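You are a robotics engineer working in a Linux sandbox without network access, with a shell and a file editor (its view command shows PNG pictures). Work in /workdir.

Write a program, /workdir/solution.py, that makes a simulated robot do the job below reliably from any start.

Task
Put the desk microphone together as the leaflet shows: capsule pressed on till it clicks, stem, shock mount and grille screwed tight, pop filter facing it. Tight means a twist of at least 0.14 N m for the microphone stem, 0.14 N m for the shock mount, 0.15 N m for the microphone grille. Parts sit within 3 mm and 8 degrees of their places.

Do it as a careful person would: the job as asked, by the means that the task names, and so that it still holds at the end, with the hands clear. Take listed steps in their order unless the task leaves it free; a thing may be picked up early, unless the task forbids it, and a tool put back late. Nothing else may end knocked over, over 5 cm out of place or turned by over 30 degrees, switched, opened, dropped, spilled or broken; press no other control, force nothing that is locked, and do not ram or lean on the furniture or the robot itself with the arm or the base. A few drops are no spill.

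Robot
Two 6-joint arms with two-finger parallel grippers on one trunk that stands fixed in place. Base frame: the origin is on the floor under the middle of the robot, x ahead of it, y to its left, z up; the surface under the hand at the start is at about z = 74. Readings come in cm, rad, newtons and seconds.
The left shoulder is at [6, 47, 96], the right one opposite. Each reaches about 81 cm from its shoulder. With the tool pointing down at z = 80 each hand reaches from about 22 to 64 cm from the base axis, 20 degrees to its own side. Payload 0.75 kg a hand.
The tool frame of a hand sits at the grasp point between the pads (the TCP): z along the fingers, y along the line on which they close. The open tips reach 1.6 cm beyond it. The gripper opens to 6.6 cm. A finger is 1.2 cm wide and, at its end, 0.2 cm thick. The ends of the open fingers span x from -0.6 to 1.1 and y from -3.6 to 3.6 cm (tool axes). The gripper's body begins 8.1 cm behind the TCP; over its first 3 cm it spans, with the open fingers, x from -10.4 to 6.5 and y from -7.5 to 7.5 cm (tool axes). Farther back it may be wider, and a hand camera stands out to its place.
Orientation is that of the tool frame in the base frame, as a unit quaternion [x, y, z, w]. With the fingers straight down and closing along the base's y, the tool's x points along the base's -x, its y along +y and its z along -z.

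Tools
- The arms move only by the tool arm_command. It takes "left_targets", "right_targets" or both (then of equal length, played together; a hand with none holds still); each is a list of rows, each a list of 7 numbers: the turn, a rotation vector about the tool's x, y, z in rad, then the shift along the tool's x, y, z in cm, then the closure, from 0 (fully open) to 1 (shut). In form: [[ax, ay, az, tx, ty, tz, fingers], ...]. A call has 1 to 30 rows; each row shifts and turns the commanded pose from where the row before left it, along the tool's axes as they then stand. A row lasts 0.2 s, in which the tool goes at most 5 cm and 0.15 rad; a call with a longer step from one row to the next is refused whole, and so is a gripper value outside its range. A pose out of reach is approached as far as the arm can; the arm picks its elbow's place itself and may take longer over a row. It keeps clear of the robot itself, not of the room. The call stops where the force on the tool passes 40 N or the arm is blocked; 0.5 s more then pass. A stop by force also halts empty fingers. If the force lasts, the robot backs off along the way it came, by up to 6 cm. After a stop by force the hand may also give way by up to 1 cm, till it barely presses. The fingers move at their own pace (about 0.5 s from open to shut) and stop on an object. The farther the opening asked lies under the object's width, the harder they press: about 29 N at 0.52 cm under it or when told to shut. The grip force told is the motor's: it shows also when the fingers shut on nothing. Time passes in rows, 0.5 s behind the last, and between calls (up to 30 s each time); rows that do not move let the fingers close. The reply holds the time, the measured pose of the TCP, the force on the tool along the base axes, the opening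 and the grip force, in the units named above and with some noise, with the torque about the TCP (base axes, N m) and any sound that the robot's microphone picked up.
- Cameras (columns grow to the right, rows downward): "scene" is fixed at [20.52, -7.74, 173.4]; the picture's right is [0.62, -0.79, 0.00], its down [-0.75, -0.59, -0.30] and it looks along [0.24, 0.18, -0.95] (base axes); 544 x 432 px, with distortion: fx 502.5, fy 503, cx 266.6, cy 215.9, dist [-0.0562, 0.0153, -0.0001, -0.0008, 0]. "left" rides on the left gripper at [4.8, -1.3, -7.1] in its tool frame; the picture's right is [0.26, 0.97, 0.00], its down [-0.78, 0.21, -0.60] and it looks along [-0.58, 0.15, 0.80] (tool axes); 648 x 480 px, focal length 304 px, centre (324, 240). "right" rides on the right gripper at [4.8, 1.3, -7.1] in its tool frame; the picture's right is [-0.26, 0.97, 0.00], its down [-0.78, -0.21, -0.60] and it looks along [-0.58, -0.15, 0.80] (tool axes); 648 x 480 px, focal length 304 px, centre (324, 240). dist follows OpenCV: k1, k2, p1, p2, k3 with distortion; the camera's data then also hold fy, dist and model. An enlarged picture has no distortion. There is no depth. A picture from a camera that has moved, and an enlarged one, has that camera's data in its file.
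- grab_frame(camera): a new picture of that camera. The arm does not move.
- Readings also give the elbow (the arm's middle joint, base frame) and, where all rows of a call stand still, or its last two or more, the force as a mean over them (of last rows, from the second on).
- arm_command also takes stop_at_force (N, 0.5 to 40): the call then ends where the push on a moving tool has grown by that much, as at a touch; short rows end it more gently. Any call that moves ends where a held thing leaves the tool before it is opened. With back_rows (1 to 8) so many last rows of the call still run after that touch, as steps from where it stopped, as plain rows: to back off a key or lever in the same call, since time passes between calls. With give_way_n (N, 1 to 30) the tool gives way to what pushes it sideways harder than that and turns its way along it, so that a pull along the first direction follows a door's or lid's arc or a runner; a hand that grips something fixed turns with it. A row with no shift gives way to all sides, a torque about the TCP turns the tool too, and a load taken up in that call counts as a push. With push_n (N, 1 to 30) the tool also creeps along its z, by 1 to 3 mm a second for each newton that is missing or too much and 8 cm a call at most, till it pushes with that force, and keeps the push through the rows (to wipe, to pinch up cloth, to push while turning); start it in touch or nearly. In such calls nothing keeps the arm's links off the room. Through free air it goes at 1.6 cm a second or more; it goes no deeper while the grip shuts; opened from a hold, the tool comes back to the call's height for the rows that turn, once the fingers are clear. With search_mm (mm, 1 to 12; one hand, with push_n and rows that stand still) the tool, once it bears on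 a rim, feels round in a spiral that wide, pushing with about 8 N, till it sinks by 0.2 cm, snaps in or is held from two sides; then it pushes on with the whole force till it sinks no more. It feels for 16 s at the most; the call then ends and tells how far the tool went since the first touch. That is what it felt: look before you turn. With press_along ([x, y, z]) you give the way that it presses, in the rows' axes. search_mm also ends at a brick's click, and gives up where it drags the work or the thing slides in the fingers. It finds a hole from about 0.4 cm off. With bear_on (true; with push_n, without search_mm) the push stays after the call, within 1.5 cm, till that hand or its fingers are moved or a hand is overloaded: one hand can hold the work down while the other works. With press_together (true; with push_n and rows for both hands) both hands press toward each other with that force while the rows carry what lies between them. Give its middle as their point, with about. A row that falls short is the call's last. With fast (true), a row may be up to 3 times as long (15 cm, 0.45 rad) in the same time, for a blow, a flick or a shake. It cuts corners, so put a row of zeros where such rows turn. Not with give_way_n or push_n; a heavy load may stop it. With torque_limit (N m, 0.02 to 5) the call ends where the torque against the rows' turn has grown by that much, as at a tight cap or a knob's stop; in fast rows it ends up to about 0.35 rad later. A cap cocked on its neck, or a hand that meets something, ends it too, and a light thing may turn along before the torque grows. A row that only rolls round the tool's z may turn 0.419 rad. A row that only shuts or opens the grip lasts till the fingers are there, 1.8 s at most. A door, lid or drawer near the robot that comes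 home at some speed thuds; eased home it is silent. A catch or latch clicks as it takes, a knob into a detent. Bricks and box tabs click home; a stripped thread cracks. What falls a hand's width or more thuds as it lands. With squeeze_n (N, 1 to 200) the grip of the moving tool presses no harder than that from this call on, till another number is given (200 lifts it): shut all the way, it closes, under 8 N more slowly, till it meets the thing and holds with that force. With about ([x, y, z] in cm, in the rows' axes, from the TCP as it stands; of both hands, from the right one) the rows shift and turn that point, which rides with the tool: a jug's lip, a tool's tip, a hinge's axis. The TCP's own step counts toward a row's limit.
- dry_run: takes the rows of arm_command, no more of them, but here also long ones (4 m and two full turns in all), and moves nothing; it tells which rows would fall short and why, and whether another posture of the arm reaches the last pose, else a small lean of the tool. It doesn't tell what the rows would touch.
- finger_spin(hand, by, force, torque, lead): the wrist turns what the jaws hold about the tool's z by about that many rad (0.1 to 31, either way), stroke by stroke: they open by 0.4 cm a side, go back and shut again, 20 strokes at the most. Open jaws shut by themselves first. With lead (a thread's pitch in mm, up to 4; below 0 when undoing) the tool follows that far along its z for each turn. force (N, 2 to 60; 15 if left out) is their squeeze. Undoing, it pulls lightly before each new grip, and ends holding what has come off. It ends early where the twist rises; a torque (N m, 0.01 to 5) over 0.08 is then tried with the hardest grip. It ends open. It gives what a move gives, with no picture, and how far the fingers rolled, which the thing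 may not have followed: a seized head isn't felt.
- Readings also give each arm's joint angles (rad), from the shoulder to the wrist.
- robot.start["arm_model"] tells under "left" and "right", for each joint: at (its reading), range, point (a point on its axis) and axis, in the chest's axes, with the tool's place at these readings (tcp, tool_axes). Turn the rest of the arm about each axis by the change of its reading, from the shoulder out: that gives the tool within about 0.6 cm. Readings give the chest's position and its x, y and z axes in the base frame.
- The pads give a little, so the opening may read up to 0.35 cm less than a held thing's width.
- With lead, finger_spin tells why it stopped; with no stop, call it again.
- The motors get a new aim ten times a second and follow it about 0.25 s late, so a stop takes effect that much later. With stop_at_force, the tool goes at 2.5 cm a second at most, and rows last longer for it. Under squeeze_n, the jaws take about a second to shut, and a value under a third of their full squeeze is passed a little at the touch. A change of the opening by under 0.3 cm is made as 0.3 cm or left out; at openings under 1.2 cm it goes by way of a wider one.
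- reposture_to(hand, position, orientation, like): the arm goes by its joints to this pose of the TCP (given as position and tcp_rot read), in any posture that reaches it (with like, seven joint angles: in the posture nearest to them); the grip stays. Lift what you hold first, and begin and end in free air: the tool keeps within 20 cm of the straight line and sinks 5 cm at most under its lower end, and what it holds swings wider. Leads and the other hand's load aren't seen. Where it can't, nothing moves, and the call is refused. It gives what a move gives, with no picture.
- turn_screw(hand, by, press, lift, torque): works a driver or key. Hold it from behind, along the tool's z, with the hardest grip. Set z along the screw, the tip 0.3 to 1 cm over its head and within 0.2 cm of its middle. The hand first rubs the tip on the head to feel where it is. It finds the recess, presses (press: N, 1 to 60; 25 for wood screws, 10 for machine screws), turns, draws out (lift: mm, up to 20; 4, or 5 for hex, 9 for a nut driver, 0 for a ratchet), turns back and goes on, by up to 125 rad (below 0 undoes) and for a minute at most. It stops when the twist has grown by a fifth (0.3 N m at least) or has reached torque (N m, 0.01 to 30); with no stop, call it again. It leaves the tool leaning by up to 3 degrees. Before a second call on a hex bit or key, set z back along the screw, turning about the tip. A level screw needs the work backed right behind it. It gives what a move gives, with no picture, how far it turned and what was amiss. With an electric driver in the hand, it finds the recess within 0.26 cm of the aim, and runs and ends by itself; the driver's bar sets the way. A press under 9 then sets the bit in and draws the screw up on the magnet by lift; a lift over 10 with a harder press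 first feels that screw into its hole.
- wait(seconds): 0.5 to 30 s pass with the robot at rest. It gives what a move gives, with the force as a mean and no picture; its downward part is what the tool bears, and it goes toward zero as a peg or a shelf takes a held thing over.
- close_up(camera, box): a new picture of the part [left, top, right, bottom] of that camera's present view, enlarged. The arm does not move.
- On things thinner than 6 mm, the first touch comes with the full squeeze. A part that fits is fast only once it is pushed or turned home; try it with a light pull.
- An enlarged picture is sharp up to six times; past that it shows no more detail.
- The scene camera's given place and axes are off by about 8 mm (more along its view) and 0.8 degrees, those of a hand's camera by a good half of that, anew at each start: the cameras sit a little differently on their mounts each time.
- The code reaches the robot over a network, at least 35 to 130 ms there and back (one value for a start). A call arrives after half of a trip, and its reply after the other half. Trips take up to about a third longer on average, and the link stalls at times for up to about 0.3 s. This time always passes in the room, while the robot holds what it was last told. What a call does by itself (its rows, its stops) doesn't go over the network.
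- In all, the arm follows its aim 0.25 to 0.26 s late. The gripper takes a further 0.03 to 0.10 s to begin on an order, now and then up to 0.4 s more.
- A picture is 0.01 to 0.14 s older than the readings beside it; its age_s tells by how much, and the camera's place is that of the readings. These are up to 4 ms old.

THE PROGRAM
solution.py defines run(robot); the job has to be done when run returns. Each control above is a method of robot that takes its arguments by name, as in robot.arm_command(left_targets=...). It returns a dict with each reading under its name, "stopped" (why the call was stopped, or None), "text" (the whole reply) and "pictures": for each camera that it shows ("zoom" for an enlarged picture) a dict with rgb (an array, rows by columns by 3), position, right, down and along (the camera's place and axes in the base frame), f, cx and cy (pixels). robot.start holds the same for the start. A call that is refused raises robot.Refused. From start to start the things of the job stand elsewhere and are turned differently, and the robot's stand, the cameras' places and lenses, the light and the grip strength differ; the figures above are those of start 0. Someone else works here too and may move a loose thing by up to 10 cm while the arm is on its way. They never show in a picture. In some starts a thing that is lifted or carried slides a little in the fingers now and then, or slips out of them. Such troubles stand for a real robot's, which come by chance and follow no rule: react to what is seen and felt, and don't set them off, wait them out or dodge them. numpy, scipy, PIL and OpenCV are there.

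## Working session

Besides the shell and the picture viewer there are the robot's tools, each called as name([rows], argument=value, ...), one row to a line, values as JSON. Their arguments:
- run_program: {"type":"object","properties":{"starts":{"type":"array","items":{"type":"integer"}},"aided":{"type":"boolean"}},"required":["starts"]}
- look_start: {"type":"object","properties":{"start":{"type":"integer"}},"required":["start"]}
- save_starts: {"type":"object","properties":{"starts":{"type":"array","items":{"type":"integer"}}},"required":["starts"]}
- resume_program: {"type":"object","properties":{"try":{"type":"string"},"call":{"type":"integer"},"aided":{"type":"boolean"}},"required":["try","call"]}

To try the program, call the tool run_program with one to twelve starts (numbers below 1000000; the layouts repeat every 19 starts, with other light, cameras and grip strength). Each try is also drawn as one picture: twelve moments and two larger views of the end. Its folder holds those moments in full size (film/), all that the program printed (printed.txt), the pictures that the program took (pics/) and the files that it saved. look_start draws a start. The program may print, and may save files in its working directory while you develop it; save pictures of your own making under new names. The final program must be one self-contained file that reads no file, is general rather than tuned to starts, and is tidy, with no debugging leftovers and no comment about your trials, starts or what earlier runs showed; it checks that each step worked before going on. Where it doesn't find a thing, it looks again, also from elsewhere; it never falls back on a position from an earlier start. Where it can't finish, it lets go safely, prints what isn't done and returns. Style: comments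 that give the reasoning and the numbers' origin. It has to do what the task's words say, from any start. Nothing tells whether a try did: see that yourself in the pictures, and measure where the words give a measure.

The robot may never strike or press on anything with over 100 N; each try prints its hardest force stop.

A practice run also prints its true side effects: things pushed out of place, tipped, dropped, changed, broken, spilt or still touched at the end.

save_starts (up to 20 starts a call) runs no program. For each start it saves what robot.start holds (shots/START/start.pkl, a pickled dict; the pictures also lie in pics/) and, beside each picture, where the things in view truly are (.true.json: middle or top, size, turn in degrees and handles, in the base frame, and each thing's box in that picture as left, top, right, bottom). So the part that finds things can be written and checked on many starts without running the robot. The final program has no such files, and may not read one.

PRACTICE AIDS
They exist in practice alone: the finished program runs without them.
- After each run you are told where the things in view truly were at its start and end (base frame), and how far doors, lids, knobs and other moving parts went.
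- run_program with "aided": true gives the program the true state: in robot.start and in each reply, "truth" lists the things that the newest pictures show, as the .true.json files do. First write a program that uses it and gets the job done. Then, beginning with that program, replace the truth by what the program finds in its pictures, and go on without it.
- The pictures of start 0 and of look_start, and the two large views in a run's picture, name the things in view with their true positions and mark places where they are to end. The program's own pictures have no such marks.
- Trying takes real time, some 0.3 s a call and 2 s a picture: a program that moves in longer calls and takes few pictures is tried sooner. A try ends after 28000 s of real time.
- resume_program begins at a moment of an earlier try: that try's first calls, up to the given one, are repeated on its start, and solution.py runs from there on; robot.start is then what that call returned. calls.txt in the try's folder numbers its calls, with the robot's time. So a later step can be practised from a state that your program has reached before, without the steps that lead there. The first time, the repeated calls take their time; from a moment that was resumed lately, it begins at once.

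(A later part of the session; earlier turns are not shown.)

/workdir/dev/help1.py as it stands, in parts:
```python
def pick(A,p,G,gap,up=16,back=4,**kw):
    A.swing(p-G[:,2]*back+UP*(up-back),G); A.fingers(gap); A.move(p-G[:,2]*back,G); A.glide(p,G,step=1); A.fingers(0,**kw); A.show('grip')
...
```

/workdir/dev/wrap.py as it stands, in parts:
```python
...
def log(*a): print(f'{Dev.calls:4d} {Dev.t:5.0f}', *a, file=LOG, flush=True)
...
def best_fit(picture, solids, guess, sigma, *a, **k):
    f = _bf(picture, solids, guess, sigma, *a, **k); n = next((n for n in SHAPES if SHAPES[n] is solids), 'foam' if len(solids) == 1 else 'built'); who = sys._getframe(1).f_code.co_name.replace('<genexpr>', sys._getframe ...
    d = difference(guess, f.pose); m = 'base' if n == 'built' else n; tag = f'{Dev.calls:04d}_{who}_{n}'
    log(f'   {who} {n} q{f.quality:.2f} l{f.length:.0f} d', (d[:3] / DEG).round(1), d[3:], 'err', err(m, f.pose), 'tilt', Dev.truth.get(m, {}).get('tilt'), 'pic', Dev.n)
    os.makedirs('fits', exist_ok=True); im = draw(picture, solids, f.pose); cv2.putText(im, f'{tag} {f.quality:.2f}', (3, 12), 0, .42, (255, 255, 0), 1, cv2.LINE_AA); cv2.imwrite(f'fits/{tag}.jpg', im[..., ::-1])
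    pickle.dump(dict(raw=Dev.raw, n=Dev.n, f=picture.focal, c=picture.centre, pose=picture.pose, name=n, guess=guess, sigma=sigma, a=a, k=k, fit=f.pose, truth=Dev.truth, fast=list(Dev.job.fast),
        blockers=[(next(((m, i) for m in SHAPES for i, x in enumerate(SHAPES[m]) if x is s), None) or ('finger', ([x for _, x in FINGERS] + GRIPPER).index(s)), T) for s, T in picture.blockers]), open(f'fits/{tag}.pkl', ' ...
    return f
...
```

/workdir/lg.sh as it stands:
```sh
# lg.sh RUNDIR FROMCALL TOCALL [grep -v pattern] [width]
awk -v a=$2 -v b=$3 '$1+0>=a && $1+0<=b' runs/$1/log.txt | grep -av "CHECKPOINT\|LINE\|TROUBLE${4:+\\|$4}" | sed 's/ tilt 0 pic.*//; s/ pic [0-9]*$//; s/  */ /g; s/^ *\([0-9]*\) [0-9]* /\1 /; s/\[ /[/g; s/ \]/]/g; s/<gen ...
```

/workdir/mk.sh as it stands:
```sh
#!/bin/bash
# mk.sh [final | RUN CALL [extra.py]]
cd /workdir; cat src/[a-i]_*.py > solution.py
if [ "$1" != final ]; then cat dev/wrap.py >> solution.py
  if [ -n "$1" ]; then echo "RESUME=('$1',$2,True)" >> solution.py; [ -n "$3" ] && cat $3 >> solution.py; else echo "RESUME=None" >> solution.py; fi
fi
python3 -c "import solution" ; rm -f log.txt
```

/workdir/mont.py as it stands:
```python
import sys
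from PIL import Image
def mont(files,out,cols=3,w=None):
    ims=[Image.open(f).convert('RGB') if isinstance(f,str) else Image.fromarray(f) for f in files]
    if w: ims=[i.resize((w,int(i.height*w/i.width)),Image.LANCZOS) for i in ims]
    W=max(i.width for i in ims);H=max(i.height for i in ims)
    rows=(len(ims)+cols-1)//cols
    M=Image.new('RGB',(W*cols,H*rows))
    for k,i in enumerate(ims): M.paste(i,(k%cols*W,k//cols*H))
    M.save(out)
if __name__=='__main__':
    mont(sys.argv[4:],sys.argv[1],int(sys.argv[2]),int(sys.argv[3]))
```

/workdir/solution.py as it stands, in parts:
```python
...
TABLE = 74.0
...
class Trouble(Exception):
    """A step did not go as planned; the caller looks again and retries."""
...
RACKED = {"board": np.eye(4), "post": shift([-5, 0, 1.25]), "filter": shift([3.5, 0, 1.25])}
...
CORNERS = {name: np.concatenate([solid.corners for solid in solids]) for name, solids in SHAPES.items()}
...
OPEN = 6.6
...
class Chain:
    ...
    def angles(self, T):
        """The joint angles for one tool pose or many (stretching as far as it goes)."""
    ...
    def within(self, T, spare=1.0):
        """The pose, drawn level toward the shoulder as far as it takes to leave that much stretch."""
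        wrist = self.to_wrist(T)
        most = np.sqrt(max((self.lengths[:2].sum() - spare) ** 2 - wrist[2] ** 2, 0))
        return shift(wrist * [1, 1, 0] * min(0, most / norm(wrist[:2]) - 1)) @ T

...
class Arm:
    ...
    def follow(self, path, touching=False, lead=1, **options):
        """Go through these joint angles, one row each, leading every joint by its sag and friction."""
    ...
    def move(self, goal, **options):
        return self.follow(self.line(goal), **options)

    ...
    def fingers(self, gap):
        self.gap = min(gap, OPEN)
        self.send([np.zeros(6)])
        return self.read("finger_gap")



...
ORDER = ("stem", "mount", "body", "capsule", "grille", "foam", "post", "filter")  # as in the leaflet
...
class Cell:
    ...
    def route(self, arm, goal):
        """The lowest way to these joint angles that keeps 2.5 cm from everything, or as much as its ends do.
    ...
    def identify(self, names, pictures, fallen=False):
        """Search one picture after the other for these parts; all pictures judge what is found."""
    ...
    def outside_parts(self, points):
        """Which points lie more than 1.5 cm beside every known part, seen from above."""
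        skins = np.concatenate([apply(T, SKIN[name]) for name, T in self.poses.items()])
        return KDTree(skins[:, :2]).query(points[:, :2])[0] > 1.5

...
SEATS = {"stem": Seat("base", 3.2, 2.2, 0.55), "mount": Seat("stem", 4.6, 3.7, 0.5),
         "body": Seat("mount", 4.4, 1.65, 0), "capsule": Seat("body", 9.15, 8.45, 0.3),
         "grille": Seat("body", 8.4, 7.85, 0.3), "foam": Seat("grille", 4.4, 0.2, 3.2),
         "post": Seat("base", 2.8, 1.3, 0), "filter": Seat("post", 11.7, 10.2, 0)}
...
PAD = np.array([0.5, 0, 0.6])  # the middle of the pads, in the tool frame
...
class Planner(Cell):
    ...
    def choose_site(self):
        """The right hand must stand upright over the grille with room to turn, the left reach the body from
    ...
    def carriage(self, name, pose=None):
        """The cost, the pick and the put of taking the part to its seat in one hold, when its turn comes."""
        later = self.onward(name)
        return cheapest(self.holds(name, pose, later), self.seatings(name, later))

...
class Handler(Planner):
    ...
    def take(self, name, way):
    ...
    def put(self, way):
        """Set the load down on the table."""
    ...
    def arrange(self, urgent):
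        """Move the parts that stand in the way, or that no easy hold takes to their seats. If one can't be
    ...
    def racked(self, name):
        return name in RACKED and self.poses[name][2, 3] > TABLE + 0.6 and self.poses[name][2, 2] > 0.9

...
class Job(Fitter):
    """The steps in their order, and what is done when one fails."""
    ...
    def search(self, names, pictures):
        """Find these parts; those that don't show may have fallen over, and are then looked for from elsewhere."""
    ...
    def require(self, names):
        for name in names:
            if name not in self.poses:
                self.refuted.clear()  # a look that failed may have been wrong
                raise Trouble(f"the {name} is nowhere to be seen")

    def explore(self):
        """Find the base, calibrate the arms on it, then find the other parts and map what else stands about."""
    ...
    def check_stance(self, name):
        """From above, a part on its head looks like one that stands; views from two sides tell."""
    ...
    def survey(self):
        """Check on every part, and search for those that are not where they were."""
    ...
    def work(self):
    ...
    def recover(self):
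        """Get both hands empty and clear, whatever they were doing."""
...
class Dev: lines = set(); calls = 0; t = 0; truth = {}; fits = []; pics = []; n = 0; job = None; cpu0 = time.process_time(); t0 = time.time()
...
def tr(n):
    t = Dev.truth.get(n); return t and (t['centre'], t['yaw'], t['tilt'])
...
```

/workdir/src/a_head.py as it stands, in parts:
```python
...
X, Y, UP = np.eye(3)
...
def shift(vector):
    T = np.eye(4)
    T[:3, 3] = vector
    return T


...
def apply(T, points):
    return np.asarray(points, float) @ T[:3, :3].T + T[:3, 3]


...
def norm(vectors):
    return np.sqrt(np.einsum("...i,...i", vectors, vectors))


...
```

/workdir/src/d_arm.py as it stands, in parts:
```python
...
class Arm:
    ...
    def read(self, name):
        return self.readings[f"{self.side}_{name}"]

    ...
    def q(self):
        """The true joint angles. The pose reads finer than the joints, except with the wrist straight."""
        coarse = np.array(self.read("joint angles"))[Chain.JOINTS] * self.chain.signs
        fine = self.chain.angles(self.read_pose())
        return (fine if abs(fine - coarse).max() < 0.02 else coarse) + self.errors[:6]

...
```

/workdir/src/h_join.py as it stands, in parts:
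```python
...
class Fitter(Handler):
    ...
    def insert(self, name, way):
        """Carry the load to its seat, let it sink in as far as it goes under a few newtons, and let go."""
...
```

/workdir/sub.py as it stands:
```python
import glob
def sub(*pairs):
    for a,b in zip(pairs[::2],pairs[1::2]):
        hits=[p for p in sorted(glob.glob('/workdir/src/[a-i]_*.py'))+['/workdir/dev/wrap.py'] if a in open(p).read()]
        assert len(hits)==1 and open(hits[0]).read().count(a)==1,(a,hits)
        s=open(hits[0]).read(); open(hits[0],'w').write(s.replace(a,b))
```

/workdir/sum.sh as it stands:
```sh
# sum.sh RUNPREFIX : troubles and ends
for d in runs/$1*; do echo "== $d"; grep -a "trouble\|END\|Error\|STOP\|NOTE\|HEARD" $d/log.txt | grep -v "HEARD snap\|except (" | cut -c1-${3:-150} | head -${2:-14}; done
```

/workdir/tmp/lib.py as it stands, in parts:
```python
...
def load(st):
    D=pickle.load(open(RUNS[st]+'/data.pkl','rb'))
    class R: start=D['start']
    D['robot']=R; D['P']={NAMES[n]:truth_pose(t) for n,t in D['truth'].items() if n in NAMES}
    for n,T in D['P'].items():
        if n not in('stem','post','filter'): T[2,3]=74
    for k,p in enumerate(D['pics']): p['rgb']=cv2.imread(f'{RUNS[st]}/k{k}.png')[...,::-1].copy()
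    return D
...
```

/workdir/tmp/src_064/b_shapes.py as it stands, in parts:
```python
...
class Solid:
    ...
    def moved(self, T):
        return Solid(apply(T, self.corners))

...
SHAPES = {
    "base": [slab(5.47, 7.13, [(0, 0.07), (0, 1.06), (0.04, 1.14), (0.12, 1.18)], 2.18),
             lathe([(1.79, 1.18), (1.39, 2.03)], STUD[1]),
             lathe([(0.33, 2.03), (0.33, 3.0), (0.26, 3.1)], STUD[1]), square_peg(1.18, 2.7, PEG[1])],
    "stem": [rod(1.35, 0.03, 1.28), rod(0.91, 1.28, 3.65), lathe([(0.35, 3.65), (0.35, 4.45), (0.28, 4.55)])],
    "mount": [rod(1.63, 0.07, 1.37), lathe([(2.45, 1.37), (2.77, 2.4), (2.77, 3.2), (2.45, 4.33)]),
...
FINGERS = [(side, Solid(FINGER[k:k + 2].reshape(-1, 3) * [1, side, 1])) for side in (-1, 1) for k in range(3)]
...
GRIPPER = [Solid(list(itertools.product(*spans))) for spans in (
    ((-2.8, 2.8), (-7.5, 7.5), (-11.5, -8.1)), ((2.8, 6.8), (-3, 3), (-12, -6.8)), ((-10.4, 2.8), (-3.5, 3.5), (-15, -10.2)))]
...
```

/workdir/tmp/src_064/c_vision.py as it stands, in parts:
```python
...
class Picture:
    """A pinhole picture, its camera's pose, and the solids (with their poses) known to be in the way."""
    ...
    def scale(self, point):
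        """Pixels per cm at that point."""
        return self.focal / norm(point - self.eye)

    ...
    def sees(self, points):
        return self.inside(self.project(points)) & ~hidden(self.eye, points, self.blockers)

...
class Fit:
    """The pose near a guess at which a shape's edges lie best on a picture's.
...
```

```bash
cd /workdir; sh sum.sh 065 14 170; for r in 3; do for c in $(grep -a "trouble" runs/065_start$r/log.txt | awk '{print $1}'); do sh lg.sh 065_start$r $((c-8)) $c "measL\|let go" 170 | tail -4; done; done
```

```text
== runs/065_start13
  93   199    STOP stopped in row 1 (right hand): the held thing left the tool; the commanded pose is now the measured one
 247   412    STOP stopped in row 1 (left hand): the held thing left the tool; the commanded pose is now the measured one
 247   412 !! trouble: the base has slipped out of the fingers, or met something
 839  1180 !! trouble: the grille sits askew
1050  1469    STOP stopped in row 1 (right hand): the held thing left the tool; the commanded pose is now the measured one
1163  1601    STOP stopped in row 5 (right hand): the held thing left the tool; the commanded pose is now the measured one
1163  1601 !! trouble: the right hand was stopped on its way
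1198  1657 !! trouble: the filter is not on its seat
1202  1674 !! trouble: the filter is not on its seat
1206  1691 !! trouble: the filter is not on its seat
1338  1897 END ['base', 'stem', 'mount', 'body', 'capsule', 'grille', 'foam', 'post', 'filter'] cpu 357 real 1672 mem 522
== runs/065_start14
  97   220    STOP stopped in row 1 (left hand): the held thing left the tool; the commanded pose is now the measured one
 937  1366    STOP stopped in row 1 (left hand): the held thing left the tool; the commanded pose is now the measured one
1075  1550 END ['base', 'stem', 'mount', 'body', 'capsule', 'grille', 'foam', 'post', 'filter'] cpu 246 real 1350 mem 482
== runs/065_start15
 368   604 !! trouble: the mount is not where it was expected
 946  1409    STOP stopped in row 1 (right hand): the held thing left the tool; the commanded pose is now the measured one
1081  1582 END ['base', 'stem', 'mount', 'body', 'capsule', 'grille', 'foam', 'post', 'filter'] cpu 236 real 1387 mem 494
== runs/065_start17
 432   648 !! trouble: the mount sits askew
 445   675 !! trouble: the mount is not where it was expected
 478   723 !! trouble: the mount is not on its seat
 482   739 !! trouble: the mount is not on its seat
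 486   754 !! trouble: the mount is not on its seat
 529   826 !! trouble: the mount is not where it was expected
 562   873 !! trouble: the mount is not on its seat
 566   890 !! trouble: the mount is not on its seat
 570   905 !! trouble: the mount is not on its seat
1117  1654    STOP stopped in row 1 (right hand): the held thing left the tool; the commanded pose is now the measured one
1283  1848 END ['base', 'stem', 'mount', 'body', 'capsule', 'grille', 'foam', 'post', 'filter'] cpu 283 real 1578 mem 563
== runs/065_start18
 974  1515    STOP stopped in row 1 (right hand): the held thing left the tool; the commanded pose is now the measured one
1108  1708 END ['base', 'stem', 'mount', 'body', 'capsule', 'grille', 'foam', 'post', 'filter'] cpu 241 real 1416 mem 536
== runs/065_start3
  96   222    STOP stopped in row 1 (right hand): the held thing left the tool; the commanded pose is now the measured one
 422   654    NOTE right hand out of reach, approached as far as the arm can: row 1 (row 1: the arm can't take that pose from this posture; short by 0.0 cm and 0.052 rad)
 615   926    STOP stopped in row 6 (left hand): the held thing left the tool; the commanded pose is now the measured one
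 615   926 !! trouble: the left hand was stopped on its way
 648   975 !! trouble: the body sits askew
 652   981 !! trouble: the body is not where it was expected
 684  1030 !! trouble: the body is not on its seat
 688  1048 !! trouble: the body sits askew
 695  1069 !! trouble: the body is not where it was expected
 728  1119 !! trouble: the body is not on its seat
 732  1137 !! trouble: the body is not on its seat
 736  1153 !! trouble: the body sits askew
 740  1159 !! trouble: the body is not where it was expected
 772  1206 !! trouble: the body is not on its seat
614 meas body q0.69 l63 d [0.1 -0.7 -0.] [0.07 0.09 0.03] err [-0.06 0.32 -0.04]
614 INSERT body l lean40 c1.8 at[37.3 -15.5 81.6] q[-1.1 0.9 0.8 0. 0.7 -0.]
615 STOP stopped in row 6 (left hand): the held thing left the tool; the commanded pose is now the measured one
615 !! trouble: the left hand was stopped on its way
648 sight built q0.82 l99 d [0.3 -0.1 0.3] [0.03 0.02 -0.08] err [-0.11 0.03 -0.08]
648 insp body q0.22 l67 d [-0.1 0.4 0.] [0.05 0.01 0.03] err [-18.01 -27.72 7.49]
648 inspL body q0.58 l70 d [13.1 -30.7 -0.] [-0.37 -0.01 0.16] err [-20.79 -28.74 6.86]
648 !! trouble: the body sits askew
649 poses base[39. -15.]:[-0.11 0.03 -0.08] capsule[30. 8.]:[-0.04 -0.16 -0.02] board[59. -20.]:[0.1 0.06 -0.2] post[57. -15.]:[0.11 0.01 -0.14] filter[60. -24.]:[0.13 0.
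649 GRIP body r lean23 c0.7 at[36.8 -15.4 81.6] q[0.9 0.2 2.1 -0.4 0.6 0.7]
652 find body q0.40 l38 d [-0. 0. -0.] [0.68 0.55 -0.18] err [-20.12 -28.2 6.68]
652 !! trouble: the body is not where it was expected
684 sight built q0.82 l100 d [0.2 -0.2 -0.1] [0.04 -0.05 -0.07] err [-0.07 -0.03 -0.07]
684 insp body q0.23 l67 d [-0.1 -0.1 0.] [0. 0. -0.] err [-18.07 -27.77 7.46]
684 inspL body q0.63 l73 d [11.1 -29.7 0.] [-0.38 -0.19 0.04] err [-20.71 -28.81 6.82]
684 !! trouble: the body is not on its seat
688 sight built q0.75 l127 d [-0.4 0.1 -0.7] [-0.05 -0.07 0.06] err [-0.12 -0.09 0.06]
688 insp body q0.35 l67 d [-0.3 -0. -0.] [0.01 0.04 -0.02] err [-18.08 -27.66 7.59]
688 inspL body q0.65 l75 d [-29.4 -16.1 -0.2] [-0.16 0.46 0.13] err [-19.46 -25.04 6.99]
688 !! trouble: the body sits askew
689 poses base[39. -15.]:[-0.12 -0.09 0.06] capsule[30. 8.]:[-0.04 -0.16 -0.02] board[59. -20.]:[0.1 0.06 -0.2] post[57. -15.]:[0.11 0.01 -0.14] filter[60. -24.]:[0.13 0.
689 GRIP body r lean-13 c0.8 at[37.1 -15. 81.8] q[1. 0.5 1.5 -0.2 1.3 -1.]
695 find body q0.36 l64 d [0.1 0. -0.] [1.21 -3.15 0.01] err [-18.25 -28.2 7.]
695 !! trouble: the body is not where it was expected
728 sight built q0.81 l99 d [0.2 -0.1 0.8] [0.04 0.09 -0.08] err [-0.09 -0.01 -0.08]
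728 insp body q0.26 l68 d [-0.1 -0.1 -0.] [-0.01 0.01 -0.01] err [-18.09 -27.74 7.46]
728 inspL body q0.63 l66 d [10.1 -32.2 -0.] [-0.24 -0.29 0.27] err [-20.75 -28.81 6.96]
728 !! trouble: the body is not on its seat
732 sight built q0.79 l128 d [-0.4 0.1 -0.7] [-0.02 -0.1 0.09] err [-0.11 -0.1 0.09]
732 insp body q0.27 l66 d [-0.1 0.2 -0.] [0.02 0.01 -0.] err [-18.02 -27.71 7.65]
732 inspL body q0.67 l65 d [-31.6 -17. 0.] [-0.1 0.22 0.14] err [-19.44 -25.14 6.91]
732 !! trouble: the body is not on its seat
736 sight built q0.83 l108 d [0.5 -0.3 0.7] [0.13 0.12 -0.1] err [0.02 0. -0.1]
736 insp body q0.21 l67 d [-0. -0.1 -0.] [-0.01 0. -0.] err [-18.01 -27.78 7.43]
736 inspL body q0.57 l78 d [28.7 -9.4 0.] [-0.23 -0.61 0.08] err [-18.95 -30.59 6.89]
736 !! trouble: the body sits askew
737 poses base[39. -15.]:[0.02 0. -0.1] capsule[30. 8.]:[-0.04 -0.16 -0.02] board[59. -20.]:[0.1 0.06 -0.2] post[57. -15.]:[0.11 0.01 -0.14] filter[60. -24.]:[0.13 0. -0.
737 GRIP body r lean20 c0.5 at[37.1 -16.1 81.5] q[0.7 0.2 2. 0.3 0.7 -0.8]
740 find body q0.42 l38 d [-0. -0. -0.] [-0.34 0.8 0.05] err [-19.29 -29.79 6.95]
740 !! trouble: the body is not where it was expected
772 sight built q0.79 l100 d [0.3 -0.1 0.] [-0.09 0.01 -0.06] err [-0.08 0. -0.06]
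772 insp body q0.27 l66 d [-0.2 0.2 0.] [0.02 0.02 0.01] err [-18.03 -27.72 7.5]
772 inspL body q0.58 l70 d [12.9 -30.9 -0.] [-0.36 -0.02 0.13] err [-20.77 -28.74 6.85]
772 !! trouble: the body is not on its seat
776 sight built q0.77 l127 d [-0.4 0.1 -0.8] [-0.03 -0.14 0.1] err [-0.1 -0.13 0.1]
776 insp body q0.34 l66 d [0.2 0.2 0.] [0.03 -0.02 0.01] err [-18.02 -27.79 7.66]
776 inspL body q0.65 l65 d [-32.3 -15.3 -0.] [-0.28 0.13 0.19] err [-19.5 -25.19 6.97]
776 !! trouble: the body is not on its seat
780 sight built q0.78 l107 d [0.4 -0.2 0.8] [0.02 0.1 -0.1] err [-0.09 -0.04 -0.1]
780 insp body q0.23 l67 d [-0.1 0.2 -0.] [0.02 0.02 0.01] err [-18.04 -27.8 7.45]
780 inspL body q0.63 l74 d [29.6 -10. -0.1] [-0.17 -0.51 0.15] err [-19.01 -30.59 6.92]
780 !! trouble: the body is not on its seat
848 find capsule q0.64 l21 d [0.1 -0. -0.] [-0.03 0.14 0.23] err [-0.07 -0.02 0.21]
852 find capsule q0.06 l21 d [-0. 0. 0.] [0.09 -0.12 -0.02] err [-1.57 7.07 0.2]
852 !! trouble: the capsule is not where it was expected
```

```bash
cd /workdir; sh lg.sh 065_start17 385 600 "measL\|sight\|poses\|outlook" 150 | head -64; echo; sh lg.sh 065_start13 800 870 "measL\|sight\|poses\|outlook" 150
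```

```text
387 gap 5.69
392 meas mount q0.82 l50 d [0.1 -0. 0.] [0.02 0.12 0.01] err [0.43 0.24 -0.05]
392 INSERT mount l lean30 c1.3 at[42.4 -9.3 79.9] q[-1. 1. 0.8 -0. 0.8 0.1]
396 meas mount q0.81 l50 d [0.2 0. 0.] [-0. 0.01 -0.] err [0.47 0.27 -0.17] tilt 1
396 insp stem q0.66 l17 d [-0.1 -0.6 0.] [-0.06 0.08 0.01] err [0.44 0.35 -0.08]
396 inspL stem q0.80 l18 d [-1.4 -2.1 -0.] [-0.05 0.11 0.25] err [0.39 0.42 0.16]
398 meas mount q0.81 l50 d [0.2 0.1 0.] [-0. 0.01 -0.] err [0.43 0.22 -0.08] tilt 1
398 insp stem q0.70 l17 d [-0.5 -0.5 -0.] [-0.04 0.09 -0.] err [0.47 0.35 -0.08]
398 inspL stem q0.84 l18 d [-1.3 -1.6 -0.] [-0.06 0.12 0.2] err [0.41 0.42 0.12]
406 tap [0.43 0.25] at [0.42 0.17 -0.03] F [-3.8, 5.3, 5.6]
412 tap [0. 0.] at [0.06 -0.01 -0.01] F [-3.8, 5.7, 3.7]
416 tap [-0.12 0.04] at [-0.1 -0.04 -0.02] F [-2.0, 4.4, 7.8]
421 tap [-0.04 0.16] at [0.13 0.01 -0.02] F [1.1, -0.8, 0.3]
422 tap [-0.04 0.16] at [-0.25 0.38 0.24] F [-0.9, -1.1, -2.9]
426 lowered -0.39 of 0.9 F [-2.1, 3.8, 4.9]
426 let go left mount [42.29 -8.73 80.71] F [-2.1, 3.8, 4.9]
432 insp mount q0.15 l48 d [-0.2 -0.2 -0.] [-0.03 0.06 -0.1] err [6.33 -8.88 6.05] tilt 180
432 inspL mount q0.62 l47 d [-1. 43.9 -0.] [0.28 -0.57 0.55] err [8.18 -9.48 6.08] tilt 180
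432 !! trouble: the mount sits askew
432 let go left None None F [2.8, -4.6, -0.8]
441 GRIP mount r lean-4 c0.6 at[42.8 -9.7 80.7] q[0.7 0.9 1. 0. 1.4 0.7]
445 find mount q0.23 l53 d [-0. -0.1 0.] [1.1 1.49 0.12] err [9.27 -7.99 6.2] tilt 180
445 !! trouble: the mount is not where it was expected
445 let go right None None F [-4.4, -3.4, -0.2]
478 insp mount q0.22 l53 d [-0. 0.2 -0.] [0.05 0.02 0.19] err [6.4 -8.96 6.42] tilt 180
478 inspL mount q0.35 l52 d [21.7 0.4 -0.] [-0.51 -0.35 -2.05] err [5.84 -10.14 4.02] tilt 180
478 !! trouble: the mount is not on its seat
482 insp mount q0.17 l52 d [-0. -0. -0.] [0.01 0.01 0.01] err [6.33 -8.91 6.18] tilt 180
482 inspL mount q0.35 l55 d [-5.1 29.7 -0.] [0.72 0.17 1.6] err [8.12 -8.56 7.47] tilt 180
482 !! trouble: the mount is not on its seat
486 insp mount q0.14 l52 d [-0.1 -0.2 -0.] [-0.05 0.01 -0.] err [6.33 -8.9 6.11] tilt 180
486 inspL mount q0.34 l53 d [10.7 26.4 -0.] [-0.09 -0.86 -2.1] err [7.27 -10.17 3.75] tilt 180
486 !! trouble: the mount is not on its seat
490 stance mount 180 [0.44 0.07 -0.1] ([36.1, -0.2, 76.2], -16.0, 180)
491 GRIP mount l lean50 c3.9 at[36.5 -0.1 78.3] q[-0.7 1. 1.1 -1. 1.2 2.]
496 find mount q0.50 l35 d [0. 0.1 0.] [0.04 0.14 -0.21] err [0.47 0.21 -0.31] tilt 180
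500 find mount q0.51 l42 d [0.6 -0.3 -0.] [0.17 -0.02 0.16] err [0.65 0.21 -0.15] tilt 180
508 gap 5.64
513 meas mount q0.57 l35 d [0.5 -0.4 -0.] [-0.1 -0.29 0.01] err [0.39 -0.02 -0.21] tilt 180
513 PUT l lean-40 c2.5 at[36.5 11.5 76.8] q[-1.1 0.8 1.4 0.7 1.2 0.9]
515 meas mount q0.52 l35 d [0.6 -0.5 0.] [0.05 -0. 0.22] err [0.69 0.26 0.02] tilt 92
523 let go left mount [36.51 11.53 76.69] F [-2.8, 2.8, 8.8]
529 find mount q0.33 l36 d [0.1 -0.1 4.8] [-0.78 -0.84 -0.02] err [2.5 2.91 0.63]
529 !! trouble: the mount is not where it was expected
529 let go left None None F [-0.8, 0.1, -2.4]
562 insp mount q0.25 l53 d [-0.2 0.2 0.] [0.04 0.06 0.2] err [7.86 -18.47 6.42]
562 inspL mount q0.37 l50 d [27.1 -6.3 -0.] [-0.42 -0.37 -1.49] err [7.15 -19.91 4.48]
562 !! trouble: the mount is not on its seat
566 insp mount q0.18 l52 d [-0.1 0.1 -0.] [0.02 0.01 0.02] err [7.85 -18.49 6.17]
566 inspL mount q0.24 l50 d [-9.9 0.3 0.] [0.2 0.22 -0.14] err [8.04 -17.91 5.98]
566 !! trouble: the mount is not on its seat
570 insp mount q0.16 l52 d [-0.1 0. 0.] [0.02 0.03 0.15] err [7.91 -18.46 6.3]
570 inspL mount q0.38 l53 d [11.3 26.2 -0.] [-0.03 -0.67 -2.29] err [8.83 -19.59 3.59]
570 !! trouble: the mount is not on its seat
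575 stance mount 0 [0.47 0.18 -0.12] ([34.6, 9.4, 76.2], -45.0, 0)
576 GRIP mount r lean20 c0.9 at[35.1 9.6 73.9] q[1.1 1. 0.9 -0. 0.9 0.1]
581 find mount q0.76 l47 d [-0. 0. -0.] [0.05 -0.16 0.11] err [0.52 0.01 -0.01]
585 find mount q0.80 l49 d [0.2 -0. 0.] [-0.01 0.01 -0.04] err [0.51 0.02 -0.05]
592 gap 5.52
597 meas mount q0.86 l48 d [0.4 -0.2 -0.] [0.08 0.03 -0.01] err [0.44 0.05 -0.07] tilt 1
597 INSERT mount r lean20 c0.2 at[42.4 -9.3 79.8] q[0.8 0.5 1.6 0. 0.7 -0.1]

803 find grille q0.60 l20 d [-0. -0. -0.] [-0. -0.01 -0.1] err [0.89 -0.44 0.02]
812 gap 4.0
817 meas grille q0.71 l14 d [0. -0. 0.] [0.23 0.38 0.41] err [1.12 0.13 2.46] tilt 5
817 INSERT grille r lean30 c1.0 at[40.9 -15.9 89.4] q[0.7 0.2 1.9 0. 0.5 -0.1]
821 meas grille q0.68 l15 d [-0.1 0.1 0.] [0.02 0.05 -0.75] err [1.07 0.04 1.68] tilt 5
821 insp body q0.66 l51 d [-0.4 -0.2 0.] [0.03 -0.02 -0.] err [0.67 -0.41 0.11] tilt 1
821 inspL body q0.67 l52 d [-0.7 -0.3 0.] [0.05 -0.05 -0.03] err [0.68 -0.41 0.08] tilt 1
823 meas grille q0.65 l15 d [0. 0. 0.] [0.14 0.18 -0.03] err [1.19 0.28 1.65] tilt 6
823 insp body q0.70 l52 d [-0.2 -0.1 -0.] [0. -0.01 0.01] err [0.71 -0.43 0.09] tilt 1
823 inspL body q0.71 l52 d [-0.1 -0.3 -0.] [0.01 -0.01 0.04] err [0.7 -0.44 0.13] tilt 1
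828 tap [-0.34 0.36] at [-0.09 0.49 1.84] F [1.2, 0.4, 11.0]
829 tap [0. 0.] at [-0.12 -0.04 2.16] F [0.5, 1.6, -2.0]
833 lowered -0.32 of 0.55 F [-0.8, -1.0, 13.5]
833 let go right grille [40.8 -15.88 91.85] F [-0.8, -1.0, 13.5]
839 insp grille q0.31 l21 d [0.2 0.1 -0.] [-0.02 -0.1 -0.14] err [1.13 0.06 -0.13] tilt 13
839 inspL grille q0.90 l20 d [9.5 -6.9 -0.] [-0.22 -0.25 0.04] err [0.67 -0.44 0.01] tilt 13
839 !! trouble: the grille sits askew
839 let go right None None F [0.4, -0.5, -1.3]
847 GRIP grille r lean12 c0.3 at[40.6 -16.3 89.8] q[0.7 0.3 1.6 0.1 1. -0.3]
850 find grille q0.80 l20 d [0. 0.1 -0.] [-0.11 -0.09 0.01] err [0.56 -0.53 0.02] tilt 13
854 find grille q0.80 l20 d [0.1 -0.1 0.] [0.05 0.03 -0.01] err [0.6 -0.5 0.01] tilt 13
863 gap 4.1
868 meas grille q0.93 l16 d [-0. 0. 0.] [0.03 -0.05 -0.12] err [0.67 -0.47 -0.01] tilt 13
868 INSERT grille r lean0 c0.3 at[40.9 -15.9 89.5] q[0.7 0.4 1.4 0. 1.3 -0.]
```

```bash
cd /workdir; sed -n 411,428p runs/065_start17/calls.txt | cut -c1-260; grep -a "   tap" runs/0[56]*/log.txt | awk '{k=$1; c=$2; if(k==pk && c==pc+1) print prev "\n" $0 "\n"; pk=k; pc=c; prev=$0}' | sed 's/  */ /g' | cut -c1-140 | head -60
```

```text
411 632.1 s arm_command
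412 632.9 s arm_command
413 633.7 s arm_command
414 634.7 s arm_command
415 635.5 s arm_command
416 636.4 s arm_command
417 637.1 s arm_command
418 637.9 s arm_command
419 638.7 s arm_command
420 639.5 s arm_command
421 640.3 s arm_command
422 641.2 s arm_command
423 641.9 s arm_command
424 642.7 s arm_command
425 643.5 s arm_command
426 644.3 s arm_command
427 645.1 s arm_command
428 646.1 s arm_command
runs/065_start13/log.txt: 828 1171 tap [-0.34 0.36] at [-0.09 0.49 1.84] F [1.2, 0.4, 11.0]
runs/065_start13/log.txt: 829 1172 tap [0. 0.] at [-0.12 -0.04 2.16] F [0.5, 1.6, -2.0]

runs/065_start17/log.txt: 421 640 tap [-0.04 0.16] at [ 0.13 0.01 -0.02] F [1.1, -0.8, 0.3]
runs/065_start17/log.txt: 422 641 tap [-0.04 0.16] at [-0.25 0.38 0.24] F [-0.9, -1.1, -2.9]
```

```bash
cd /workdir; sh lg.sh 065_start13 812 823 "insp\|sight" 150; cd runs; python3 ../mont.py ../tmp/o.png 6 240 065_start13/fits/0817_meas* 065_start13/fits/082[13]_meas*.jpg 2>&1 | tail -1; python3 ../mont.py ../tmp/o.png 6 240 065_start13/fits/0817_meas*.jpg 065_start13/fits/082[13]_meas*.jpg 065_start3/fits/0648_inspL*.jpg 065_start3/fits/0688_inspL*.jpg 065_start3/fits/0652*.jpg 065_start17/fits/0432_inspL*.jpg 065_start17/fits/0529*.jpg 065_start17/fits/0513*L*.jpg
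```

```text
812 gap 4.0
817 meas grille q0.71 l14 d [0. -0. 0.] [0.23 0.38 0.41] err [1.12 0.13 2.46] tilt 5
817 measL grille q0.71 l14 d [0. -0. 0.] [0.23 0.38 0.41] err [1.12 0.13 2.46] tilt 5
817 INSERT grille r lean30 c1.0 at[40.9 -15.9 89.4] q[0.7 0.2 1.9 0. 0.5 -0.1]
818 outlook 0.0 0.0
821 meas grille q0.68 l15 d [-0.1 0.1 0.] [0.02 0.05 -0.75] err [1.07 0.04 1.68] tilt 5
821 measL grille q0.69 l15 d [-1.8 1.9 0.] [0.15 0.2 -0.84] err [1.27 0.26 1.6] tilt 5
821 outlook 0.0 0.0
823 meas grille q0.65 l15 d [0. 0. 0.] [0.14 0.18 -0.03] err [1.19 0.28 1.65] tilt 6
823 measL grille q0.68 l15 d [-1.5 1.5 -0.] [-0.07 -0.07 0.05] err [1.04 0.08 1.73] tilt 6
PIL.UnidentifiedImageError: cannot identify image file '065_start13/fits/0817_measL_grille.pkl'
```

View /workdir/tmp/o.png

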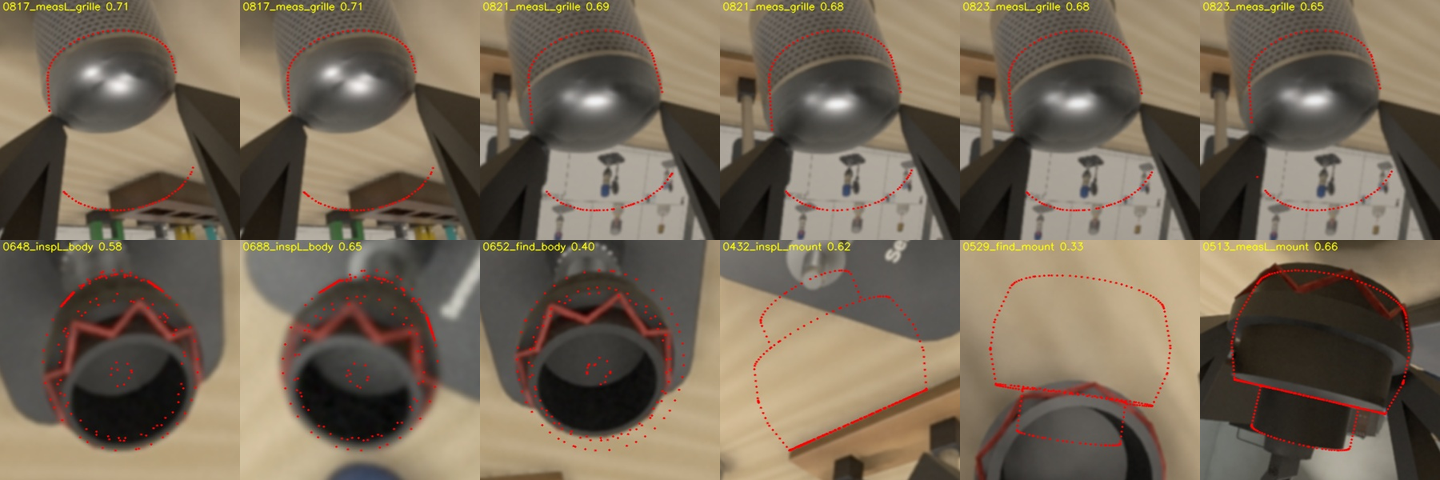

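```bash
cd /workdir; export OMP_NUM_THREADS=1 OPENBLAS_NUM_THREADS=1; cat > tmp/ev.py <<'E'
import sys; sys.path.insert(0,'/workdir/tmp')
from lib import *
import functools, random
@functools.lru_cache(None)
def index(run):
    fs=[f for f in glob.glob(run+'/pics/*.png') if 'zoom' not in f and 'scene' not in f]
    return fs,np.array([json.load(open(f[:-3]+'json'))['position'] for f in fs])
def lf(path):
    d=pickle.load(open(path,'rb')); fs,P=index(os.path.dirname(os.path.dirname(path))); f=fs[norm(P-d['raw']).argmin()]
    bl=[((([x for _,x in FINGERS]+GRIPPER)[i] if m=='finger' else SHAPES[m][min(i,len(SHAPES[m])-1)]),T) for (m,i),T in d['blockers']]
    d['pic']=Picture(dict(rgb=cv2.imread(f)[...,::-1].copy(),f=d['f'],cx=d['c'][0],cy=d['c'][1]),d['pose'],bl); return d
def offset(run):
    l=next(l for l in open(run+'/log.txt',errors='ignore') if 'calibrated' in l); return np.array(l.split('[')[-1].split(']')[0].split(),float)
def error(d,T,run):
    t=d['truth'].get(d['name'])
    return np.inf if t is None else norm(apply(T,UP*t['size'][2]/2)-t['centre']-offset(run))
if __name__=='__main__':
  old=Picture.outline
  def new(self,solids,T,spacing):
    p,u,n=old(self,solids,T,spacing)
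    k=np.unique((u/(0.7*spacing*self.scale(T[:3,3]))).round(),axis=0,return_index=True)[1]; k.sort()
    return p[k],u[k],n[k]
  out=[]
  for run in sorted(glob.glob('/workdir/runs/06[45]_*'))[int(sys.argv[1])::2]:
    fs=[f for f in sorted(glob.glob(run+'/fits/*.pkl')) if 'built' not in f]
    random.seed(0)
    for f in fs:
        d=pickle.load(open(f,'rb')); e=error(d,d['fit'],run)
        if e<1.2 and random.random()>.22: continue
        d=lf(f); q=[]
        for o in (old,new):
            Picture.outline=o; F=Fit(d['pic'],SHAPES[d['name']],d['guess'],d['sigma'],0.1,*d['a'],start=d['fit']); q.append(F.quality)
        out.append((f.split('runs/')[1],d['name'],e,*q,F.length))
  pickle.dump(out,open(f'/workdir/tmp/ev{sys.argv[1]}.pkl','wb'))
E
time (python3 tmp/ev.py 0 & python3 tmp/ev.py 1; wait); python3 - <<'E'
import pickle,numpy as np
o=pickle.load(open('tmp/ev0.pkl','rb'))+pickle.load(open('tmp/ev1.pkl','rb'))
for n in sorted({x[1] for x in o}):
  for tag,sel in (('true',lambda e:e<1.2),('false',lambda e:e>2)):
    a=np.array([x[3:5] for x in o if x[1]==n and sel(x[2]) and x[5]>4])
    if len(a): print(n,tag,len(a),*[np.percentile(a[:,k],[0,5,50] if tag=='true' else [50,90,100]).round(2) for k in (0,1)])
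E
```

```text
base true 1 [0.82 0.82 0.82] [0.86 0.86 0.86]
base false 2 [0.09 0.11 0.12] [0.06 0.09 0.1 ]
body true 59 [0.69 0.71 0.84] [0.68 0.72 0.84]
body false 21 [0.39 0.65 0.66] [0.37 0.5  0.52]
capsule true 34 [0.61 0.64 0.73] [0.58 0.63 0.73]
capsule false 2 [0.19 0.29 0.32] [0.16 0.24 0.26]
filter true 37 [0.52 0.61 0.81] [0.58 0.61 0.81]
filter false 13 [0.25 0.31 0.33] [0.23 0.26 0.34]
foam true 68 [0.4  0.62 0.95] [0.41 0.63 0.94]
foam false 31 [0.39 0.51 0.52] [0.39 0.51 0.56]
grille true 109 [0.57 0.71 0.87] [0.6  0.69 0.87]
grille false 2 [0.71 0.71 0.71] [0.71 0.72 0.72]
mount true 54 [0.5  0.59 0.75] [0.48 0.58 0.75]
mount false 17 [0.24 0.44 0.67] [0.26 0.38 0.51]
post true 32 [0.7  0.75 0.83] [0.7  0.75 0.85]
stem true 51 [0.54 0.65 0.79] [0.53 0.62 0.8 ]
real	0m28.129s
user	0m39.461s
sys	0m5.256s
```

```bash
cd /workdir; export OMP_NUM_THREADS=1 OPENBLAS_NUM_THREADS=1; python3 - <<'E'
from sub import sub
sub('''        seen = self.sees(points)
        return points[seen], pixels[seen], normals[seen]
''','''        seen = np.flatnonzero(self.sees(points))
        cells = (pixels[seen] / (0.7 * spacing * self.scale(T[:3, 3]))).round() @ [1, 10000]
        seen = np.sort(seen[np.unique(cells, return_index=True)[1]])  # edges that fall on one another count once
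        return points[seen], pixels[seen], normals[seen]
''')
E
cat > tmp/t4.py <<'E'
exec(open('/workdir/tmp/ev.py').read().split("if __name__")[0])
out=[]
for run in sorted(glob.glob('/workdir/runs/06[45]_*'))[int(sys.argv[1])::2]:
    random.seed(1)
    for f in sorted(glob.glob(run+'/fits/*_meas_*.pkl')):
        d=pickle.load(open(f,'rb')); e=error(d,d['fit'],run)
        if e<.8 and random.random()>.4: continue
        d=lf(f); S=SHAPES[d['name']]
        if d['name']=='foam': S=[s.moved(np.diag([1,.955,1,1])) for s in S]
        fr=d['a'][0]; g=d['guess']; r=[]
        for drop,pv,sl in ((0,.015,.3),(0,.15,.5),(1.8,.15,.6)):
            F=best_fit(d['pic'],S,shift(-drop*UP)@g,[.003,pv,.003,sl,.08,sl],fr); r+=[F.quality,error(d,F.pose,run)]
        out.append(r)
        if e>.8 or r[4]>max(r[0],r[2])-.05 and r[5]>.8: print(f.split('runs/')[1][4:-4],np.round(r,2))
print(len(out))
E
time (python3 tmp/t4.py 0 & python3 tmp/t4.py 1; wait)
```

```text
76
start11/fits/0221_meas_stem [0.86 0.81 0.85 0.79 0.77 0.77]
start13/fits/1357_meas_foam [0.43 1.65 0.9  0.65 0.84 0.65]
start13/fits/1364_meas_foam [ 0.3  26.54  0.26 26.39  0.25 25.79]
start13/fits/0817_meas_grille [0.74 2.52 0.71 2.52 0.68 0.13]
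start13/fits/0821_meas_grille [0.66 1.74 0.66 1.72 0.7  0.34]
start13/fits/0823_meas_grille [0.65 1.8  0.67 1.79 0.62 0.39]
108
real	2m18.114s
user	3m52.844s
sys	0m0.864s
```

```bash
cd /workdir; export OMP_NUM_THREADS=1 OPENBLAS_NUM_THREADS=1; python3 - <<'E'
from sub import sub
sub('''        fit, pivoted = (best_fit(picture, solids, guess, [0.003, pivot, 0.003, slide, 0.08, slide], T @ shift(PAD))
                        for pivot, slide in ((0.015, 0.3), (0.15, 0.5)))
        if pivoted.quality > fit.quality + 0.1:  # one picture tells a pivot to 3 degrees only, so it must be plain
            fit = pivoted
''','''        fit, pivoted, sunk = (best_fit(picture, solids, shift(-drop * UP) @ guess,
                                       [0.003, pivot, 0.003, slide, 0.08, slide], T @ shift(PAD))
                              for drop, pivot, slide in ((0, 0.015, 0.3), (0, 0.15, 0.5), (1.8, 0.15, 0.6)))
        if pivoted.quality > fit.quality + 0.1:  # one picture tells a pivot to 3 degrees only, so it must be plain
            fit = pivoted
        lead = -0.08 if name == "grille" else 0.1  # the grille's mesh offers edges to a wrong fit too
        if sunk.quality > fit.quality + lead and (fit.pose - sunk.pose)[2, 3] > 1:
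            fit = sunk
''',
'''        arm.move(shift(spot + UP * (rim + 1.1)) @ goal)
        if (arm.pose - goal)[2, 3] < rim + 0.4:
            return -np.inf  # a thread has caught and holds the hand down
''','''        for _ in range(3):
            arm.move(shift(spot + UP * (rim + 1.1)) @ goal)
            if (arm.pose - goal)[2, 3] > rim + 0.4:
                break
        else:
            return -np.inf  # a thread has caught and holds the hand down
''',
'''        missing = [name for name in ORDER if name not in self.poses]
        self.search(["rack"] * (not RACKED.keys() & self.poses.keys()) + missing, pictures)
        self.others = self.others[self.outside_parts(self.others)]
        for name in missing:
            if name in self.poses and not self.racked(name):
                self.check_stance(name)
''','''                if name in self.poses and name not in self.built:
                    askew[name] = self.poses.pop(name)
        missing = [name for name in ORDER if name not in self.poses]
        self.identify(askew, pictures, fallen=True)  # one picture's word is taken only if the part lies nowhere else
        self.poses = askew | self.poses
        self.search(["rack"] * (not RACKED.keys() & self.poses.keys()) + missing, pictures)
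        self.others = self.others[self.outside_parts(self.others)]
        for name in missing:
            if self.on_table(name):
                self.check_stance(name)
''',
'''        for name in ORDER[len(self.fast) - 1:]:
            on_table = name in self.poses and self.poses[name][2, 3] < TABLE + 1.6
            if name in self.carried and SEATS[name].support in self.built and not on_table:
''','''        askew = {}
        for name in ORDER[len(self.fast) - 1:]:
            if name in self.carried and SEATS[name].support in self.built and not self.on_table(name):
''',
'''        from_table = apply(self.poses.pop(name), CORNERS[name])[:, 2].min() < TABLE + 0.6
        lifted = shift(2.5 * UP) @ arm.pose
''','''        from_table, lifted = self.on_table(name), shift(2.5 * UP) @ arm.pose
        del self.poses[name]
''',
'''    def refute(self, name, reason):''','''    def on_table(self, name):
        return name in self.poses and apply(self.poses[name], CORNERS[name])[:, 2].min() < TABLE + 0.7

    def refute(self, name, reason):''',
"sys._getframe(2).f_code.co_name[:4] + ('L' if max(sigma[:2]) > .1 else ''))","sys._getframe(2).f_code.co_name[:4] + ('LS' if sigma[3] == .6 else 'L' if max(sigma[:2]) > .1 else ''))",
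)
E
cat > tmp/drop.py <<'E'
DROPS = os.environ.get('DROPS', 'filter post body mount capsule grille foam stem').split()
def droptest(job):
    if not hasattr(job, 'todo'):
        job.rng = np.random.default_rng(int(abs(job.poses['base'][0, 3]) * 1000)); job.todo = list(job.rng.permutation(DROPS)); job.last = None; job.tries = 0
    job.require(ORDER)
    if job.spot is None: job.choose_site(); job.arrange([]); job.slide()
    while True:
        if job.last:
            job.tries += 1
            if job.tries < 6:
                for _ in range(3):
                    with contextlib.suppress(Askew):
                        if job.carriage(job.last)[0] >= 10: job.arrange([job.last])
                        break
                    job.recover()
                job.robot.grab_frame(camera='scene'); log('RESULT ok', job.last, job.tries, tr(job.last), f'{job.carriage(job.last)[0]:.1f}')
            else: log('RESULT FAILED', job.last)
            job.last = None
        if not job.todo or time.time() - Dev.t0 > 2700: return
        name = str(job.todo.pop()); _, pick, put = job.carriage(name)
        if pick is None: log('RESULT skip', name); continue
        job.take(name, pick); arm = pick.arm
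        path = job.route(arm, arm.chain.angles(arm.chain.within(shift(6 * UP) @ put.pose @ put.grasp.tool, .3))); k = int(job.rng.integers(4, len(path) - 2))
        arm.follow(path[:k]); z = (arm.pose @ arm.held)[:3, 3]; arm.gap = OPEN; arm.follow(path[k:k + 3]); arm.fingers(0); job.robot.wait(seconds=3); job.robot.grab_frame(camera='scene')
        log('RESULT DROP', name, 'from', z, 'to', tr(name)); job.last, job.tries = name, 0
        raise Trouble('dropped')
Job.work = droptest
def persist(self):
    for attempt in range(50):
        try:
            if attempt: self.recover()
            if not self.explored: self.explore()
            elif attempt: self.survey()
            return self.work()
        except (Trouble, self.robot.Refused) as trouble:
            if 'nowhere' in str(trouble):
                self.lost = getattr(self, 'lost', 0) + 1
                if self.lost > 2: return log('RESULT LOST', trouble)
Job.persist = persist
E
./mk.sh; cat tmp/drop.py >> solution.py; python3 -c "import solution"; rm -f log.txt
```

```text
(no output)
```

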